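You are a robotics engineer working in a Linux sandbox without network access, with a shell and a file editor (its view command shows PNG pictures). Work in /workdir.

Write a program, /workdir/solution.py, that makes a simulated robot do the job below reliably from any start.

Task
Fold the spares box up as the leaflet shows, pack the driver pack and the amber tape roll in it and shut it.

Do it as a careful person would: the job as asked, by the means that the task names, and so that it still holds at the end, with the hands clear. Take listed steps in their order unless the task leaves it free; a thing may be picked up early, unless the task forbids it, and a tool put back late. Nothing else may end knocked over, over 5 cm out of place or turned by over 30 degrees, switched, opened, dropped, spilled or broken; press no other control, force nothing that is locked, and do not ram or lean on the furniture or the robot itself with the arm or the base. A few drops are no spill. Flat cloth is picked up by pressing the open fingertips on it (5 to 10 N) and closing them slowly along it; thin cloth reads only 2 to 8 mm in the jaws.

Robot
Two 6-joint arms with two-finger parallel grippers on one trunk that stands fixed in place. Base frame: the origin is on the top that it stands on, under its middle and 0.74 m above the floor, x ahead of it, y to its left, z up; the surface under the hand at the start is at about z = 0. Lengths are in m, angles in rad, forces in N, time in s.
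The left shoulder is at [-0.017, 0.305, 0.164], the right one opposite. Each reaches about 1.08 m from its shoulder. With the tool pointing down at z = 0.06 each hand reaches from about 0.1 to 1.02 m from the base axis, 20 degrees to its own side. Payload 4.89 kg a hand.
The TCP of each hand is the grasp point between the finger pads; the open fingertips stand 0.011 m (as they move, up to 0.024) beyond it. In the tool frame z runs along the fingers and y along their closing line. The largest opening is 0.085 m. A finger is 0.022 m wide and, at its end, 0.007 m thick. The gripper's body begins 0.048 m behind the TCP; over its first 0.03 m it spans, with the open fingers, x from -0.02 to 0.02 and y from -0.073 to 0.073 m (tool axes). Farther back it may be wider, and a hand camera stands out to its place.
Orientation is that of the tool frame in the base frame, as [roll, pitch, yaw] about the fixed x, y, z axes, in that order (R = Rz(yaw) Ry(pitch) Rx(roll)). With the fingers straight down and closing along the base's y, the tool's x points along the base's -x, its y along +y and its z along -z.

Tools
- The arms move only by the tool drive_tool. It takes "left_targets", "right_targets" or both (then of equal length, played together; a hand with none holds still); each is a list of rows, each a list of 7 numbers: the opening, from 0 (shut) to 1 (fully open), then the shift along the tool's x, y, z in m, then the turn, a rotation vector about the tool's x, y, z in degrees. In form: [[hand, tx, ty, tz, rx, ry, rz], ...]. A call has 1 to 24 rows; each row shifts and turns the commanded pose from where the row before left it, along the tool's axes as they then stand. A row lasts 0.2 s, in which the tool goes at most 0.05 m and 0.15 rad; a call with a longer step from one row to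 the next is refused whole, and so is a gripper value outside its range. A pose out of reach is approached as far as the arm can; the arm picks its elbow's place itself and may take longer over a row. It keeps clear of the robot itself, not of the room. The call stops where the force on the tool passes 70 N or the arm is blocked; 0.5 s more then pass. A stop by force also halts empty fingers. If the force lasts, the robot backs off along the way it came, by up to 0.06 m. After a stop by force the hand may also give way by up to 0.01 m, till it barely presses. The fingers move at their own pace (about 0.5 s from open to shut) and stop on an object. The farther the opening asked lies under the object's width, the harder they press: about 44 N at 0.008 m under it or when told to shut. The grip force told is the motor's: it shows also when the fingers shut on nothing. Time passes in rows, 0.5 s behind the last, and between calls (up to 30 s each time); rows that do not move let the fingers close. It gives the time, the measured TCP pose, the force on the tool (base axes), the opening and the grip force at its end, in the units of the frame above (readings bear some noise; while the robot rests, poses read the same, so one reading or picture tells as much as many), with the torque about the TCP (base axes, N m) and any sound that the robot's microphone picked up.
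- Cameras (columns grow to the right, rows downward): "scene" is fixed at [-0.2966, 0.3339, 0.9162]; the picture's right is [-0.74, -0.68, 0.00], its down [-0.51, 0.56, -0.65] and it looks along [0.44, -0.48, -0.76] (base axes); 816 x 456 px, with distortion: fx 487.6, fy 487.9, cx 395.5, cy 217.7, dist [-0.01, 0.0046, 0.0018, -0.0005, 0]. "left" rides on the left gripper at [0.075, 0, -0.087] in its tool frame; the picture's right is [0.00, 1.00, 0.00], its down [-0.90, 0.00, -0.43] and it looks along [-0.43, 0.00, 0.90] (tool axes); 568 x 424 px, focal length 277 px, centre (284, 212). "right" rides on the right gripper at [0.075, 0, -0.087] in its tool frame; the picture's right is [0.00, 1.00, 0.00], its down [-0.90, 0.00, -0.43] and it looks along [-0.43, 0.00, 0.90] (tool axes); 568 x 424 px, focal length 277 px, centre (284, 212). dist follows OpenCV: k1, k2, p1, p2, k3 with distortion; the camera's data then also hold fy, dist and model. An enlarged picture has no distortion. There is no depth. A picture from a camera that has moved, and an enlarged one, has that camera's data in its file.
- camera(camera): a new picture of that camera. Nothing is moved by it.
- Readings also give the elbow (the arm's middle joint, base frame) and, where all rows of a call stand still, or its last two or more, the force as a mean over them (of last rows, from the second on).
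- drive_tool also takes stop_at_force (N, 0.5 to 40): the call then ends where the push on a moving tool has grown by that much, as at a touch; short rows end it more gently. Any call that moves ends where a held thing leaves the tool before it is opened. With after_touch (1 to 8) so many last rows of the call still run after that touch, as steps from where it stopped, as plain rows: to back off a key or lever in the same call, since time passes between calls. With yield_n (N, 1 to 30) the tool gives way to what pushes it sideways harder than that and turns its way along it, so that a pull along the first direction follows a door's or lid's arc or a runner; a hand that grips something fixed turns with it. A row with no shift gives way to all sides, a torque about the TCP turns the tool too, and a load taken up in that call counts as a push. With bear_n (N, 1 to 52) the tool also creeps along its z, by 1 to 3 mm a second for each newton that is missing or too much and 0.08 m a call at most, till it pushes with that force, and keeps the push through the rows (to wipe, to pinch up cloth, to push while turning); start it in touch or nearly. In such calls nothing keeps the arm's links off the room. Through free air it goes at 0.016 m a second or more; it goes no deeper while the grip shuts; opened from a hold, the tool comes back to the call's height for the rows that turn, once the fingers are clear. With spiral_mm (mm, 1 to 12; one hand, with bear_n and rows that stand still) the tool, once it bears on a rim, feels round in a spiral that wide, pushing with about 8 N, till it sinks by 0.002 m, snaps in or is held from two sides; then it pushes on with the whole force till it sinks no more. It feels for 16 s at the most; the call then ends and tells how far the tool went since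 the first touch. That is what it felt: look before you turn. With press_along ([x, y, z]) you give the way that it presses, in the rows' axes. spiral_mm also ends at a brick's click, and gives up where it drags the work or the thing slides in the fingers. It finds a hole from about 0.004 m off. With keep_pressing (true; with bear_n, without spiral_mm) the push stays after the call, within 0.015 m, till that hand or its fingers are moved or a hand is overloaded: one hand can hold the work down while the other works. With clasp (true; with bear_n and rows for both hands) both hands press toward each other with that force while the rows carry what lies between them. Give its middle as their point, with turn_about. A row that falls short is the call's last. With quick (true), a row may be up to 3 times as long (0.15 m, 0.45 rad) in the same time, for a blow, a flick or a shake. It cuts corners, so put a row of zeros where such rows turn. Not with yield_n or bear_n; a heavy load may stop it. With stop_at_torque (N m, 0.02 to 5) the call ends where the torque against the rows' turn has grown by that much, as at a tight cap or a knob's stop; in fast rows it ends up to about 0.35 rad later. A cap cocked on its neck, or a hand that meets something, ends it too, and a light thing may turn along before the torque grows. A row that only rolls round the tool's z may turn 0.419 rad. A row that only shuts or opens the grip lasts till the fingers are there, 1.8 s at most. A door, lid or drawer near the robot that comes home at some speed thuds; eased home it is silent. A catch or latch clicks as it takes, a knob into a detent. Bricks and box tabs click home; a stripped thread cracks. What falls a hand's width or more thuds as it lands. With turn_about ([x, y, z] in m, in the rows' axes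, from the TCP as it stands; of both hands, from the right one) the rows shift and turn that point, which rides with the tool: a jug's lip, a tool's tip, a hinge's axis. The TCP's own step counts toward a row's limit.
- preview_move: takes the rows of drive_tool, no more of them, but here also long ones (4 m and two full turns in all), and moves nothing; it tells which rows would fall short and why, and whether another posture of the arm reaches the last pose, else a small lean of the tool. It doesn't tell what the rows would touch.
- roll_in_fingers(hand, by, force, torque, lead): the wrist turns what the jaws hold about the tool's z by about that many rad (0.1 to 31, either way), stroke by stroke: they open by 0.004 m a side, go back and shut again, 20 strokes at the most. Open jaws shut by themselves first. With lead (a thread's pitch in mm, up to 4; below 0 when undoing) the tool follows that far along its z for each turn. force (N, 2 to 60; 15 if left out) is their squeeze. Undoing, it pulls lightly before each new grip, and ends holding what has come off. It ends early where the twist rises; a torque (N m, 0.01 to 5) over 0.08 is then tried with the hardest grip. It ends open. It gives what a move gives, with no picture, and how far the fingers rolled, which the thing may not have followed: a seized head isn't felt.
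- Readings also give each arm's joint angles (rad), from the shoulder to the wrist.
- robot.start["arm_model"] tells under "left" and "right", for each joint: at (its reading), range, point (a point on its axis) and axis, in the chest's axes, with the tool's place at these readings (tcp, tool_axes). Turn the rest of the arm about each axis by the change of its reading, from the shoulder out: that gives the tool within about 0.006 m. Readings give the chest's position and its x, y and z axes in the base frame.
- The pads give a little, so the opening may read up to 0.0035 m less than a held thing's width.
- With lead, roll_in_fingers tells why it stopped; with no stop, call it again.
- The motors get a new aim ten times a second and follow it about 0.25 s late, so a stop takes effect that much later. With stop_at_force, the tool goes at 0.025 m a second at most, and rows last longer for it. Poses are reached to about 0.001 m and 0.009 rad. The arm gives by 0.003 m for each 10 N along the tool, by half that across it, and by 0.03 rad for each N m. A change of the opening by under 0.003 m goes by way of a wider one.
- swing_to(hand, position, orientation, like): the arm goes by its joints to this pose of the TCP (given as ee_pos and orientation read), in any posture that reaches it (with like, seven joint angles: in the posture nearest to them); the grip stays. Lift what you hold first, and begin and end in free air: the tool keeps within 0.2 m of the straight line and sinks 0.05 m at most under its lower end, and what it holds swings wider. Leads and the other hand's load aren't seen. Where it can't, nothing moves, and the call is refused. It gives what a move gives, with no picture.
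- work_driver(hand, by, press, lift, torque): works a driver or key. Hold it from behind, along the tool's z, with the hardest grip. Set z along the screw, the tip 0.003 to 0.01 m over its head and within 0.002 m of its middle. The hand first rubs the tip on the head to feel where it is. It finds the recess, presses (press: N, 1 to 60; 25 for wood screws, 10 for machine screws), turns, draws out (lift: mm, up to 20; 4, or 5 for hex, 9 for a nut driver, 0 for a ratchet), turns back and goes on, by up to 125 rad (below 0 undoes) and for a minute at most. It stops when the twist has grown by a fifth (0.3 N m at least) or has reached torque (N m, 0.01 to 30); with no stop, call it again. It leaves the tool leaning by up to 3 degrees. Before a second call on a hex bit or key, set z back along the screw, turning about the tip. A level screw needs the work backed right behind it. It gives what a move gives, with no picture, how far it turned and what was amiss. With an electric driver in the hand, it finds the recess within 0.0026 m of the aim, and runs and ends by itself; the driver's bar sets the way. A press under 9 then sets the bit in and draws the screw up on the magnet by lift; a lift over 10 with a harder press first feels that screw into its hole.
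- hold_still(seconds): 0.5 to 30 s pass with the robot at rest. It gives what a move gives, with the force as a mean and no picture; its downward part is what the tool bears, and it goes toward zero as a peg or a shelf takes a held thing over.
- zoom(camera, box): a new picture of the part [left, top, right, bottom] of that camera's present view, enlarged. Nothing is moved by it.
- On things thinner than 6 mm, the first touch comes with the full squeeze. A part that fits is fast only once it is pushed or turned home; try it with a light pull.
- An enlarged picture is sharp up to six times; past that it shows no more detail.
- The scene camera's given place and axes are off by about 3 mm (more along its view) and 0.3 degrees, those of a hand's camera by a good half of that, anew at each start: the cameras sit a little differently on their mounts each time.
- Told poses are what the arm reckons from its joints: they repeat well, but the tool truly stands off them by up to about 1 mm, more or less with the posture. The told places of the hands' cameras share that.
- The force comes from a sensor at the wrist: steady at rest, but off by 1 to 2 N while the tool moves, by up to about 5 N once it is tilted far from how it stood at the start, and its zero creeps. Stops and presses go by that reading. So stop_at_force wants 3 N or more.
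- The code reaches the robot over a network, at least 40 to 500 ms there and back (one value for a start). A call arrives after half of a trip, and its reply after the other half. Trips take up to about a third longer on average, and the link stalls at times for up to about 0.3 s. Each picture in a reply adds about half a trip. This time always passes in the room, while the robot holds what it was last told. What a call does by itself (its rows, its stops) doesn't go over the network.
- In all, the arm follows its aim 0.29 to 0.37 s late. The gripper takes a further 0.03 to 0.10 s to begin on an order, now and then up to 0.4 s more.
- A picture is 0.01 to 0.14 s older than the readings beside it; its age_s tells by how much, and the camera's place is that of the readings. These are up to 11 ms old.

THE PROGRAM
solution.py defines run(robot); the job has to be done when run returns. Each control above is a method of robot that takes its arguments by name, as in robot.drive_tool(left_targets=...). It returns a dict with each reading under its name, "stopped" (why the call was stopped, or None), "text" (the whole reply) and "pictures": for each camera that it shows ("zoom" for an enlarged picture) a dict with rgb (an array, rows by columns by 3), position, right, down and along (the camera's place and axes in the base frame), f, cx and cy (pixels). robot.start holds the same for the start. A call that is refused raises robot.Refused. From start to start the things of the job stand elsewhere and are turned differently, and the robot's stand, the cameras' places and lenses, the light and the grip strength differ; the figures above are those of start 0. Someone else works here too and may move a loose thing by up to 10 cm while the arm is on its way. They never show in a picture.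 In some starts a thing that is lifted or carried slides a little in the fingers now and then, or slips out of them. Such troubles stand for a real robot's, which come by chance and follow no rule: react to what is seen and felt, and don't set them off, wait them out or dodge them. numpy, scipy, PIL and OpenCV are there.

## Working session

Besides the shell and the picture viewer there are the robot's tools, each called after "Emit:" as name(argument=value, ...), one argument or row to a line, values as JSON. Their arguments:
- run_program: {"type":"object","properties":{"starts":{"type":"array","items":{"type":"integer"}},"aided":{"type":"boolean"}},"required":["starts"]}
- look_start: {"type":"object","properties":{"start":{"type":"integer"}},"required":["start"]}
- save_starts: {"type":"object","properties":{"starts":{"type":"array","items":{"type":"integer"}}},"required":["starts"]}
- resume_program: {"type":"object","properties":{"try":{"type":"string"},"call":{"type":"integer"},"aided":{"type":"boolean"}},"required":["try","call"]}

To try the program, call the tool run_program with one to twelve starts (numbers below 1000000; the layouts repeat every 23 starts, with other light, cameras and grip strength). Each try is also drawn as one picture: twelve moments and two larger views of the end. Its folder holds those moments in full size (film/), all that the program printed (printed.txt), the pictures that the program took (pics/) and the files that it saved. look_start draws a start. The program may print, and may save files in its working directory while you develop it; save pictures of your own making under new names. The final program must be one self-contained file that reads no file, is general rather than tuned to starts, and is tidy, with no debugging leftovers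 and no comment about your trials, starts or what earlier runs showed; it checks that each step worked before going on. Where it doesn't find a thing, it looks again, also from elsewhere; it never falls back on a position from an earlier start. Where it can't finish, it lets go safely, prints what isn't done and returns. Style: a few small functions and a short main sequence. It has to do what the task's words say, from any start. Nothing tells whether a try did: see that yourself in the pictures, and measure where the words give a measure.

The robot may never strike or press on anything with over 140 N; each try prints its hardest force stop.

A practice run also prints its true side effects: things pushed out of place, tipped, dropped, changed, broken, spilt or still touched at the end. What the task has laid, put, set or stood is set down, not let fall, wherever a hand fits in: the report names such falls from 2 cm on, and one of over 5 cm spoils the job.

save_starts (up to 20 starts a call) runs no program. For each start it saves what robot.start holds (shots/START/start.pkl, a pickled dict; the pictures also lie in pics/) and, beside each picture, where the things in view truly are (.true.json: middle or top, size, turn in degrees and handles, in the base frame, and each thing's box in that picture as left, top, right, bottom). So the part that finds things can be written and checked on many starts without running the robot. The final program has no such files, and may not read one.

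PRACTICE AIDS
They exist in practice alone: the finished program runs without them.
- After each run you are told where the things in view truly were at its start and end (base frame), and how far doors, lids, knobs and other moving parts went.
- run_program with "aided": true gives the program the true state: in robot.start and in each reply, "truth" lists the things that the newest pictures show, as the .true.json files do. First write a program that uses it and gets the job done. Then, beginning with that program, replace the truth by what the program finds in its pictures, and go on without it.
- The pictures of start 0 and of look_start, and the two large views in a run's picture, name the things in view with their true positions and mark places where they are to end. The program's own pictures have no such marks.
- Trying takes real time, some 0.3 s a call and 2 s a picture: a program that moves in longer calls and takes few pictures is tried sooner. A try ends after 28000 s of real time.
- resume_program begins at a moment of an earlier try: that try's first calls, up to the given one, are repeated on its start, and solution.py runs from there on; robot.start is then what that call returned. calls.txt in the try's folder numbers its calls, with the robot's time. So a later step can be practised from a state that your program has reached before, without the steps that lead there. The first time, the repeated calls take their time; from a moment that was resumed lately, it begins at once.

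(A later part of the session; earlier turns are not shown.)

```bash
cd /workdir && wc -l src/*.py && cat src/a_geom.py src/b_box.py src/c_motion.py
```

```text
  148 src/a_geom.py
   88 src/b_box.py
  257 src/c_motion.py
  264 src/d_vision.py
  226 src/e_strokes.py
  239 src/f_plan.py
  327 src/g_job.py
 1549 total
"""Fold the spares box, pack the driver pack and the amber tape roll in it, and shut it."""
import collections
import contextlib
import itertools

import cv2
import numpy as np
from scipy import ndimage
from scipy.spatial.distance import cdist
from scipy.spatial.transform import Rotation

HANDS = ("left", "right")
X, Y, Z = np.eye(3)


class Failed(Exception):
    """A step could not be done."""


# ---------------------------------------------------------------- geometry

def turn(axis, degrees):
    return cv2.Rodrigues(np.radians(degrees) * np.asarray(axis, float))[0]


def heading(degrees):
    return np.array([np.cos(np.radians(degrees)), np.sin(np.radians(degrees)), 0.0])


def down(yaw, lean=0.0, toward=0.0):
    """Tool axes: fingers down, camera on the side `yaw`, wrist leaning by `lean` to `toward`."""
    return turn(heading(toward + 90), lean) @ turn(Z, yaw) @ np.diag([1.0, -1.0, -1.0])


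def place(pose, points):
    """Base-frame places of points given in the frame pose = (x, y, yaw) on the table."""
    return np.asarray(points, float) @ turn(Z, pose[2]).T + [pose[0], pose[1], 0.0]


def local(pose, points):
    return (np.asarray(points, float) - [pose[0], pose[1], 0.0]) @ turn(Z, pose[2])


def lattice(xs, ys, z=0.0):
    return np.array(list(itertools.product(xs, ys, [z])))


def wrap(degrees):
    return (degrees + 180.0) % 360.0 - 180.0


def other(hand):
    return HANDS[hand == "left"]


# ---------------------------------------------------------------- the arms

ARM_FOOT = np.array([0.06, -0.42, 0.164])       # right arm; the left one is its mirror image
UPPER, FORE, SIDESTEP, WRIST, TOOL = 0.425, 0.392, 0.134, 0.1, 0.242
JOINT_LOW = np.array([-2.93, -1.62, 0.25, -1.11, 0.25, -3.0])
JOINT_HIGH = np.array([2.93, 1.92, 2.75, 4.72, 2.89, 3.0])
MIRROR = {"left": np.array([1.0, -1.0, 1.0]), "right": np.ones(3)}
FULL_OPEN, FINGER_WIDE, FINGER_THICK = 0.085, 0.022, 0.007


def tip_depth(gap):
    """How far the fingertips stand beyond the TCP at this opening."""
    return np.interp(gap, [0, 0.013, 0.026, 0.038, 0.051, 0.064, 0.075, 0.085],
                     [0.0233, 0.0237, 0.0233, 0.0222, 0.0203, 0.0174, 0.0141, 0.0104])


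def joints_for(hand, p, R):
    """Elbow-up joint angles for (arrays of) tool poses; NaN where there are none."""
    m = MIRROR[hand]
    tx, tz = R[..., 0] * m, R[..., 2] * m
    w = p * m - TOOL * tz - ARM_FOOT
    with np.errstate(invalid="ignore"):
        pan = np.arctan2(w[..., 1], w[..., 0]) - np.arcsin(SIDESTEP / np.hypot(w[..., 0], w[..., 1]))
        out = np.stack([np.cos(pan), np.sin(pan), 0 * pan], -1)
        side = np.cross(Z, out)
        link = np.cross(tz, side)
        link /= np.linalg.norm(link, axis=-1, keepdims=True)
        w = w - WRIST * link
        far, high = (w * out).sum(-1), w[..., 2]
        elbow = np.arccos((far ** 2 + high ** 2 - UPPER ** 2 - FORE ** 2) / (2 * UPPER * FORE))
        lift = np.arctan2(far, high) - np.arctan2(FORE * np.sin(elbow), UPPER + FORE * np.cos(elbow))
        pitch = lift + elbow + np.arctan2(link[..., 2], (link * out).sum(-1))
        roll = np.arctan2((np.cross(tx, link) * tz).sum(-1), -(tx * link).sum(-1))
        q = np.stack([pan, lift, elbow, pitch, np.arccos((tz * side).sum(-1)), roll], -1)
        return np.where(((q > JOINT_LOW) & (q < JOINT_HIGH)).all(-1, keepdims=True), q, np.nan)


def skeleton(hand, q):
    """Shoulder, elbow, wrist, sideways axis, wrist link, TCP and tool axes at joint angles q."""
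    pan, lift, elbow, pitch, bend, roll = (q[..., i, None] for i in range(6))
    out = np.cos(pan) * X + np.sin(pan) * Y
    side = np.cross(Z, out)
    knee = ARM_FOOT + UPPER * (np.sin(lift) * out + np.cos(lift) * Z)
    wrist = knee + FORE * (np.sin(lift + elbow) * out + np.cos(lift + elbow) * Z)
    link = np.cos(pitch - lift - elbow) * out + np.sin(pitch - lift - elbow) * Z
    tz = np.cos(bend) * side + np.sin(bend) * np.cross(side, link)
    tx = -np.cos(roll) * link - np.sin(roll) * np.cross(tz, link)
    tcp = wrist + SIDESTEP * side + WRIST * link + TOOL * tz
    m = MIRROR[hand]
    axes = np.stack([tx * m, np.cross(tz * m, tx * m), tz * m], -1)
    return (ARM_FOOT + 0 * knee) * m, knee * m, wrist * m, side * m, link * m, tcp * m, axes


def chain(a, b, radius, count):
    """Spheres (x, y, z, radius) from a to b."""
    share = np.linspace(0, 1, count)[:, None]
    centres = np.asarray(a)[..., None, :] * (1 - share) + np.asarray(b)[..., None, :] * share
    return np.concatenate([centres, np.full_like(centres[..., :1], radius)], -1)


def gripper_spheres(gap):
    """The gripper with its camera, in the tool frame."""
    half, tip = gap / 2, tip_depth(gap)
    spheres = [[0, 0, -0.072, 0.028], [0.083, 0, -0.099, 0.023], [0.055, 0, -0.115, 0.012],
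               [-0.038, 0, -0.1, 0.027]]
    for s in (-1, 1):
        spheres += [[0, s * (half + 0.004), tip - 0.01, 0.012], [0, s * (half + 0.006), tip - 0.028, 0.012],
                    [0, s * (half + 0.018), tip - 0.052, 0.018], [0, s * (0.034 + half * 0.6), tip - 0.072, 0.02],
                    [0, s * (0.046 + half * 0.25), tip - 0.092, 0.021]]
    return np.array(spheres)


def arm_spheres(hand, q, gap):
    foot, knee, wrist, side, link, tcp, axes = skeleton(hand, q)
    hub, tz, grip = wrist + SIDESTEP * side, axes[..., 2], gripper_spheres(gap)
    centres = tcp[..., None, :] + grip[:, :3] @ np.swapaxes(axes, -1, -2)
    return np.concatenate([
        chain(foot - 0.13 * Z, foot + 0.01 * Z, 0.074, 3),
        chain(foot + 0.08 * side, foot + 0.15 * side, 0.071, 2),
        chain(foot + 0.138 * side, knee + 0.138 * side, 0.055, 10)[..., 1:-1, :],
        chain(knee + 0.15 * side, knee + 0.015 * side, 0.066, 3),
        chain(knee + 0.007 * side, wrist + 0.007 * side, 0.045, 10)[..., 1:-1, :],
        chain(wrist - 0.01 * side, hub, 0.045, 4),
        chain(hub - 0.02 * link, hub + 0.06 * link, 0.045, 3),
        chain(tcp - 0.26 * tz, tcp - 0.12 * tz, 0.043, 6),
        np.concatenate([centres, np.broadcast_to(grip[:, 3:], centres[..., :1].shape)], -1)], -2)


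TRUNK_LINKS, HAND_LINKS = slice(0, 13), slice(26, None)
MAST = np.concatenate([chain([-0.01, 0, 0.025], [-0.01, 0, 0.03], 0.048, 1),
                       chain([0.028, 0, 0.072], [-0.06, 0, 0.072], 0.034, 4),
                       chain([-0.02, 0, 0.1], [-0.14, 0, 0.8], 0.024, 26)])
FEET = np.concatenate([MAST] + [chain(ARM_FOOT * m - 0.15 * Z, ARM_FOOT * m, 0.078, 5) for m in MIRROR.values()])


# ---------------------------------------------------------------- the blank
# Its frame: origin under the middle of the floor panel, y toward the lid. Outlines are in mm.

CARD = 0.003


def both_halves(half):
    return half + [(-x, y) for x, y in reversed(half)]


def cut_blank():
    """name -> (parent, a point of the crease, the way from it into the panel, outline)."""
    panels = {
        "floor": (None, (0, 0), Y, both_halves([(86.3, -81.7), (86.3, 81.7)])),
        "front": ("floor", (0, -81.7), -Y, both_halves([(87.8, -132.6), (87.8, -81.7)])),
        "rim": ("front", (0, -132.6), -Y, both_halves([(84, -139.4), (84, -132.6)])),
        "inner": ("rim", (0, -139.4), -Y, both_halves([(81, -188.3), (84, -139.4)])),
        "back": ("floor", (0, 81.7), Y, both_halves([(86.3, 81.7), (86.3, 132.6)])),
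        "lid": ("back", (0, 132.6), Y, both_halves([(82.2, 132.6), (82.2, 285.6)])),
        "flap": ("lid", (0, 285.6), Y, both_halves([(76.5, 285.6), (64.7, 327.6)]))}
    for s, mark in ((-1, "-"), (1, "+")):
        wing = [(82.2, 138.2), (91, 140), (100, 146), (110, 157), (118, 171), (124, 186), (124, 262), (82.2, 278.5)]
        side = [(86.3, -78.8), (137.2, -78.8), (137.2, 78.8), (86.3, 78.8)]
        ear = [(89.3, 78.8), (135.3, 78.8), (135.3, 117), (125, 137), (89.3, 137)]
        panels["wing" + mark] = ("lid", (s * 82.2, 222), s * X, [(s * x, y) for x, y in wing])
        panels["side" + mark] = ("floor", (s * 86.3, 0), s * X, [(s * x, y) for x, y in side])
        for e, end in ((-1, "front ear"), (1, "back ear")):
            panels[end + mark] = ("side" + mark, (s * 112, e * 78.3), e * Y, [(s * x, e * y) for x, y in ear])
    lay = lambda mm: np.c_[np.reshape(mm, (-1, 2)) / 1000, np.full(np.size(mm) // 2, CARD / 2)]
    return {name: (parent, lay(crease)[0], way, lay(outline)) for name, (parent, crease, way, outline) in panels.items()}


PANELS = cut_blank()
LOCKED = {"side-": 89.5, "side+": 89.5, "front ear-": 90, "front ear+": 90, "front": 89.5, "rim": 90, "inner": 89}
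SHUT = {"back": 88, "lid": 92, "flap": 78}


def panel_frame(name, folds):
    """Turn and shift that take a panel from the flat blank to where the folds (degrees) put it."""
    parent, crease, way, _ = PANELS[name]
    if parent is None:
        return np.eye(3), np.zeros(3)
    R, t = panel_frame(parent, folds)
    if not folds.get(name):
        return R, t
    bend = turn(np.cross(way, Z), folds[name])
    return R @ bend, t + R @ (crease - bend @ crease)


def folded(name, folds, points=None):
    R, t = panel_frame(name, folds)
    return (PANELS[name][3] if points is None else points) @ R.T + t


def panel_points(name, spacing):
    outline = PANELS[name][3]
    low, high = outline.min(0), outline.max(0)
    return lattice(*(np.linspace(low[i], high[i], 2 + int((high[i] - low[i]) / spacing)) for i in (0, 1)), CARD / 2)


def box_spheres(pose, folds, spacing=0.018, over=0.012):
    """The card that stands higher than `over`, as small spheres."""
    points = np.concatenate([folded(name, folds, panel_points(name, spacing)) for name in PANELS])
    points = place(pose, points[points[:, 2] > over])
    return np.c_[points, np.full(len(points), 0.002)]


PACK, ROLL = "driver pack", "amber tape roll"
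SIZES = {PACK: (0.072, 0.046, 0.018), ROLL: (0.054, 0.054, 0.016)}
BERTHS = {PACK: (0.031, 0.008, 0), ROLL: (-0.04, 0.0, 0)}      # where they go in the box


def berth(box, name):
    return np.array([*place(box, BERTHS[name])[:2], box[2]])


def lies_inside(box, name, pose):
    """Whether a thing lies in the box, clear of where the lid's wings and flap come down."""
    half = abs(turn(Z, (pose[2] - box[2]) * (name == PACK))) @ SIZES[name] / 2
    return (abs(local(box, [*pose[:2], 0]) - 0.007 * Y) + half < [0.08, 0.072, 1]).all()


def thing_spheres(name, pose):
    """The room over a loose thing that fingers which come down beside it must keep out of."""
    points = place(pose, lattice(*(np.linspace(-1, 1, 4) * (size / 2 - 0.01) for size in SIZES[name][:2]), 0.03))
    return np.c_[points, np.full(len(points), 0.01)]


# ---------------------------------------------------------------- clearance

LEAFLET_HALF, LEAFLET_TOP = 0.21, np.array([0.147, 0.265])     # from the middle of its lower edge
LEAFLET_DEEP, CLUTTER_TOP, FARTHEST_AHEAD = 0.195, 0.13, 0.73
SHELF_LOW, BRACKET_LOW = 0.78, 0.61     # of the shelf on the wall
BODY_MARGIN = 0.011                     # that the robot wants round its own trunk, on top of any other
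CELL = 0.005
MAP = np.stack(np.meshgrid(np.arange(-0.4, 0.8, CELL), np.arange(-0.9, 0.9, CELL), 0.0, indexing="ij"), -1)[:, :, 0]


def gaps(spheres, obstacles):
    """Least distance to the obstacles for each set (last but one axis) of spheres."""
    if not len(obstacles) or not spheres.size:
        return np.full(spheres.shape[:-2], 1.0)
    flat = spheres.reshape(-1, 4)
    apart = (cdist(flat[:, :3], obstacles[:, :3]) - obstacles[:, 3]).min(1) - flat[:, 3]
    return apart.reshape(spheres.shape[:-1]).min(-1)


def leaflet_gaps(spheres, leaflet):
    if leaflet is None:
        return np.full(spheres.shape[:-2], 1.0)
    x, y, z = np.moveaxis(local(leaflet, spheres[..., :3]), -1, 0)
    up = np.clip((y * LEAFLET_TOP[0] + z * LEAFLET_TOP[1]) / (LEAFLET_TOP @ LEAFLET_TOP), 0, 1)
    face = np.hypot(y - up * LEAFLET_TOP[0], z - up * LEAFLET_TOP[1])
    prop = np.hypot(np.maximum(y - LEAFLET_DEEP, 0), np.maximum(z - LEAFLET_TOP[1], 0))
    across = np.where(y * LEAFLET_TOP[1] > np.minimum(z, LEAFLET_TOP[1]) * LEAFLET_TOP[0], prop, face)
    return (np.hypot(across, np.maximum(abs(x) - LEAFLET_HALF, 0)) - spheres[..., 3]).min(-1)


def on_map(chart, points):
    """The chart's values under the points."""
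    cell = np.clip(np.rint((points[..., :2] - MAP[0, 0, :2]) / CELL).astype(int), 0, np.array(chart.shape) - 1)
    return chart[cell[..., 0], cell[..., 1]]


class Room:
    """What stands round the job. Till it has been seen, the arms keep to the robot's own width."""

    def __init__(self):
        self.leaflet, self.walls = None, (-0.54, 0.54)
        self.to_edge = self.to_clutter = np.ones(MAP.shape[:2])
        self.bare_around = np.zeros(MAP.shape[:2])

    def gaps(self, spheres):
        x, y, z, radius = np.moveaxis(spheres, -1, 0)
        clutter = np.hypot(on_map(self.to_clutter, spheres), np.maximum(z - CLUTTER_TOP, 0))
        walls = np.minimum.reduce([y - self.walls[0], self.walls[1] - y, FARTHEST_AHEAD - x]) + 0.01
        shelf = np.minimum(SHELF_LOW - z, (FARTHEST_AHEAD - x + BRACKET_LOW - z) / np.sqrt(2) + 0.01)
        return np.minimum((np.minimum.reduce([clutter, walls, shelf]) - radius).min(-1), leaflet_gaps(spheres, self.leaflet))

    def arm_gaps(self, spheres):
        """Clearance of an arm from the room, the table, the mast and its own trunk."""
        hand, trunk = spheres[..., HAND_LINKS, None, :], spheres[..., None, TRUNK_LINKS, :]
        own = (np.linalg.norm(hand[..., :3] - trunk[..., :3], axis=-1) - hand[..., 3] - trunk[..., 3]).min((-1, -2))
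        moving = spheres[..., 5:, :]
        table = (moving[..., :-10, 2] - moving[..., :-10, 3]).min(-1)
        return np.minimum.reduce([own - BODY_MARGIN, table, gaps(moving, MAST), self.gaps(moving)])


def hand_spheres(poses):
    """Spheres of the gripper alone at each of these poses."""
    grips = [gripper_spheres(gap) for _, _, gap in poses]
    return np.array([np.c_[p + grip[:, :3] @ R.T, grip[:, 3]] for (p, R, _), grip in zip(poses, grips)])


def shifted(pose, by, gap=None):
    return pose[0] + by, pose[1], pose[2] if gap is None else gap


# ---------------------------------------------------------------- motion

ASIDE = {hand: (np.array([0.38, -0.3, 0.42]) * MIRROR[hand], down(180), 0.0) for hand in HANDS}


class Rig:
    """The robot, its commanded poses (position, axes, opening) and what is known to be around it."""

    def __init__(self, robot):
        self.robot, self.reading = robot, robot.start
        self.aim = {hand: (*self.measured(hand), min(self.opening(hand), FULL_OPEN)) for hand in HANDS}
        self.box, self.offsets = None, {hand: np.zeros(3) for hand in HANDS}
        self.room, self.folds, self.clicks, self.items, self.packed = Room(), {}, 0, {}, set()
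        self.random = np.random.default_rng(0)

    def measured(self, hand):
        turned = Rotation.from_euler("xyz", self.reading[hand + "_orientation"])
        return np.array(self.reading[hand + "_ee_pos"]), turned.as_matrix()

    def opening(self, hand):
        return self.reading[hand + "_opening"]

    def force(self, hand):
        return np.array(self.reading[hand + "_contact_force"])

    def joints(self, hand):
        return np.delete(self.reading[hand + "_joint angles"], 2)

    def spheres(self, hand):
        return arm_spheres(hand, self.joints(hand), self.aim[hand][2])

    def drive(self, hand, path, step=0.045, swing=0.14, wary=False):
        """Takes the hand through the poses, at most `step` metres and `swing` rad a row; if wary, only while it touches nothing."""
        todo, jolts = fine_steps([self.aim[hand]] + list(path), step, swing), 0
        for _ in range(len(todo) + 5):
            rows, last = rows_through(self.aim[hand], todo[:24])
            self.reading = self.robot.drive_tool(**{hand + "_targets": rows}, **({"stop_at_force": 8} if wary else {}))
            stop, mate_aim = self.reading["stopped"] or "", self.aim[other(hand)]
            self.clicks += self.reading["text"].count("click")
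            if not stop and "out of reach" not in self.reading["text"]:
                self.aim[hand], todo = last, todo[24:]
                if not todo:
                    return
                continue
            for each in HANDS if stop else [hand]:
                self.aim[each] = (*self.measured(each), self.aim[each][2])
            # Slow work on the card goes on after a jolt. Card that bends between the fingers is
            # reported as lost, so the callers check their grip themselves.
            jolts += "force" in stop
            if wary or not ("left the tool" in stop or "force" in stop and step < 0.02 and jolts < 3):
                break
            if np.linalg.norm(self.aim[other(hand)][0] - mate_aim[0]) > 0.003:
                self.drive(other(hand), [mate_aim], 0.002)
            reached = np.argmin([np.linalg.norm(p - self.aim[hand][0]) for p, _, _ in todo[:24]])
            todo = fine_steps([self.aim[hand]] + todo[reached:], step / (1 + jolts), swing)
        raise Failed(f"the {hand} arm was held up ({stop or 'out of reach'})")

    def wait(self, seconds):
        self.reading = self.robot.hold_still(seconds=seconds)

    def places(self):
        return {**self.items, **{name: berth(self.box, name) for name in self.packed}}

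    def obstacles(self, but=None):
        things = [thing_spheres(name, pose) for name, pose in self.places().items() if name != but]
        return np.concatenate([np.zeros((0, 4)), *things] + ([box_spheres(self.box, self.folds)] if self.box is not None else []))

    def route(self, hand, goal, load):
        """The joint angles at the corners of a clear way to the goal, or None."""
        start, end = joints_for(hand, *self.aim[hand][:2]), joints_for(hand, *goal[:2])
        start = self.joints(hand) if np.isnan(start).any() else start
        if np.isnan(end).any():
            return None
        things, mate = self.obstacles(but=load), self.spheres(other(hand))

        def clearance(q):
            spheres = arm_spheres(hand, q, goal[2])
            low = spheres[..., -10:, 2].min(-1) - 0.02
            return np.minimum.reduce([self.room.arm_gaps(spheres), gaps(spheres, mate),
                                      gaps(spheres[..., 20:, :], things), low])

        def passable(*corners):
            q = through(corners)
            need = np.minimum.reduce([np.full(len(q), 0.025)] + [
                gap - 0.003 + 0.03 * abs(q - edge).max(1) for gap, edge in zip(at_ends, (start, end))])
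            return (clearance(q[::5]) >= need[::5]).all() and (clearance(q) >= need).all()

        if gaps(arm_spheres(hand, end, goal[2]), mate) < 0.008:
            return None
        at_ends = clearance(np.array([start, end]))
        for z in (0.0, 0.13, 0.18, 0.25, 0.33):
            raised = [joints_for(hand, np.maximum(p, [-9, -9, z]), R) for p, R, _ in (self.aim[hand], goal)]
            corners = [start, *(q for q in raised if not np.isnan(q).any()), end]
            if passable(*corners):
                return corners
        return detour(start, end, passable, self.random)

    def travel(self, hand, goal, load=None):
        """Goes to the goal through free air; tells whether there was a way."""
        if np.linalg.norm(self.aim[hand][0] - goal[0]) + 0.1 * np.linalg.norm(angle_between(self.aim[hand], goal)) < 3e-4:
            return True
        if not (corners := self.route(hand, goal, load)):
            return False
        tcp, axes = skeleton(hand, through(corners))[5:]
        self.drive(hand, thinned([self.aim[hand]] + [(p, R, goal[2]) for p, R in zip(tcp, axes)]))
        if np.linalg.norm(self.measured(hand)[0] - goal[0]) > 0.0025:
            self.aim[hand] = (*self.measured(hand), goal[2])
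            self.drive(hand, [goal])
        return True

    def gather(self, goals):
        """Takes the hands to these poses one after the other; a hand without one, or in the way, steps aside."""
        goals = {**ASIDE, **goals}
        ends = {hand: arm_spheres(hand, joints_for(hand, p, R), gap) for hand, (p, R, gap) in goals.items()}
        for blocker in (None, *HANDS):
            if blocker:
                self.travel(blocker, shifted(ASIDE[blocker], 0, self.aim[blocker][2]))
            free, first = max((gaps(ends[hand], self.spheres(other(hand))), hand) for hand in HANDS)
            if free > 0.03 and all([self.travel(hand, goals[hand]) for hand in (first, other(first), first)][1:]):
                return
        raise Failed("the arms have no clear way")


def through(corners):
    return np.concatenate([np.linspace(a, b, 2 + int(abs(b - a).max() / 0.05))[1:] for a, b in zip(corners, corners[1:])])


def shortened(way, passable):
    """The way without the corners that can be cut."""
    if len(way) < 3:
        return list(way)
    farthest = next((i for i in range(len(way) - 1, 1, -1) if passable(way[0], way[i])), 1)
    return [way[0]] + shortened(way[farthest:], passable)


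def detour(start, end, passable, random):
    """Grows trees of ways from both postures, with the fingers about down, till they meet; None if they don't."""
    trees = [[[start]], [[end]]]
    nearest = lambda tree, q: min(tree, key=lambda way: abs(way[-1] - q) @ [1, 1, 1, 0.3, 0.3, 0.2])
    for count in range(500):
        wish = start + random.uniform(-0.1, 1.1, 6) * (end - start) + random.normal(size=6) * [0.2, 0.35, 0.35, 0, 0.1, 0.3]
        wish[1] = max(wish[1] - 0.2, -0.8)
        wish[3] = wish[1] + wish[2]
        way = nearest(trees[count % 2], wish)
        new = np.clip(way[-1] + (wish - way[-1]) * min(0.3 / abs(wish - way[-1]).max(), 1), JOINT_LOW, JOINT_HIGH)
        if passable(way[-1], new):
            trees[count % 2].append(way + [new])
            there, back = (nearest(tree, new) for tree in trees)
            if passable(there[-1], back[-1]):
                return shortened(there + back[::-1], passable)
    return None


def angle_between(a, b):
    return Rotation.from_matrix(a[1].T @ b[1]).as_rotvec()


def rows_through(pose, path):
    """Rows for drive_tool, rounded so that no error adds up, and the pose at which they end."""
    rows = []
    for goal in path:
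        shift = np.round(pose[1].T @ (goal[0] - pose[0]), 4)
        spin = np.round(np.degrees(angle_between(pose, goal)), 1)
        rows.append([float(value) for value in (np.clip(goal[2] / FULL_OPEN, 0, 1), *shift, *spin)])
        pose = pose[0] + pose[1] @ shift, pose[1] @ turn(spin, 1), goal[2]
    return rows, pose


def fine_steps(path, step, swing):
    steps = []
    for a, b in zip(path, path[1:]):
        spin = angle_between(a, b)
        count = int(np.ceil(max(np.linalg.norm(b[0] - a[0]) / step, np.linalg.norm(spin) / swing, 1)))
        for share in np.arange(1, count + 1) / count:
            steps.append((a[0] + share * (b[0] - a[0]), a[1] @ Rotation.from_rotvec(share * spin).as_matrix(), b[2]))
    return steps


def thinned(path):
    """Leaves out the poses that one row can skip."""
    kept = [path[0]]
    for pose, following in zip(path[1:], path[2:]):
        if np.linalg.norm(following[0] - kept[-1][0]) > 0.045 or np.linalg.norm(angle_between(kept[-1], following)) > 0.14:
            kept.append(pose)
    return kept[1:] + [path[-1]]
```

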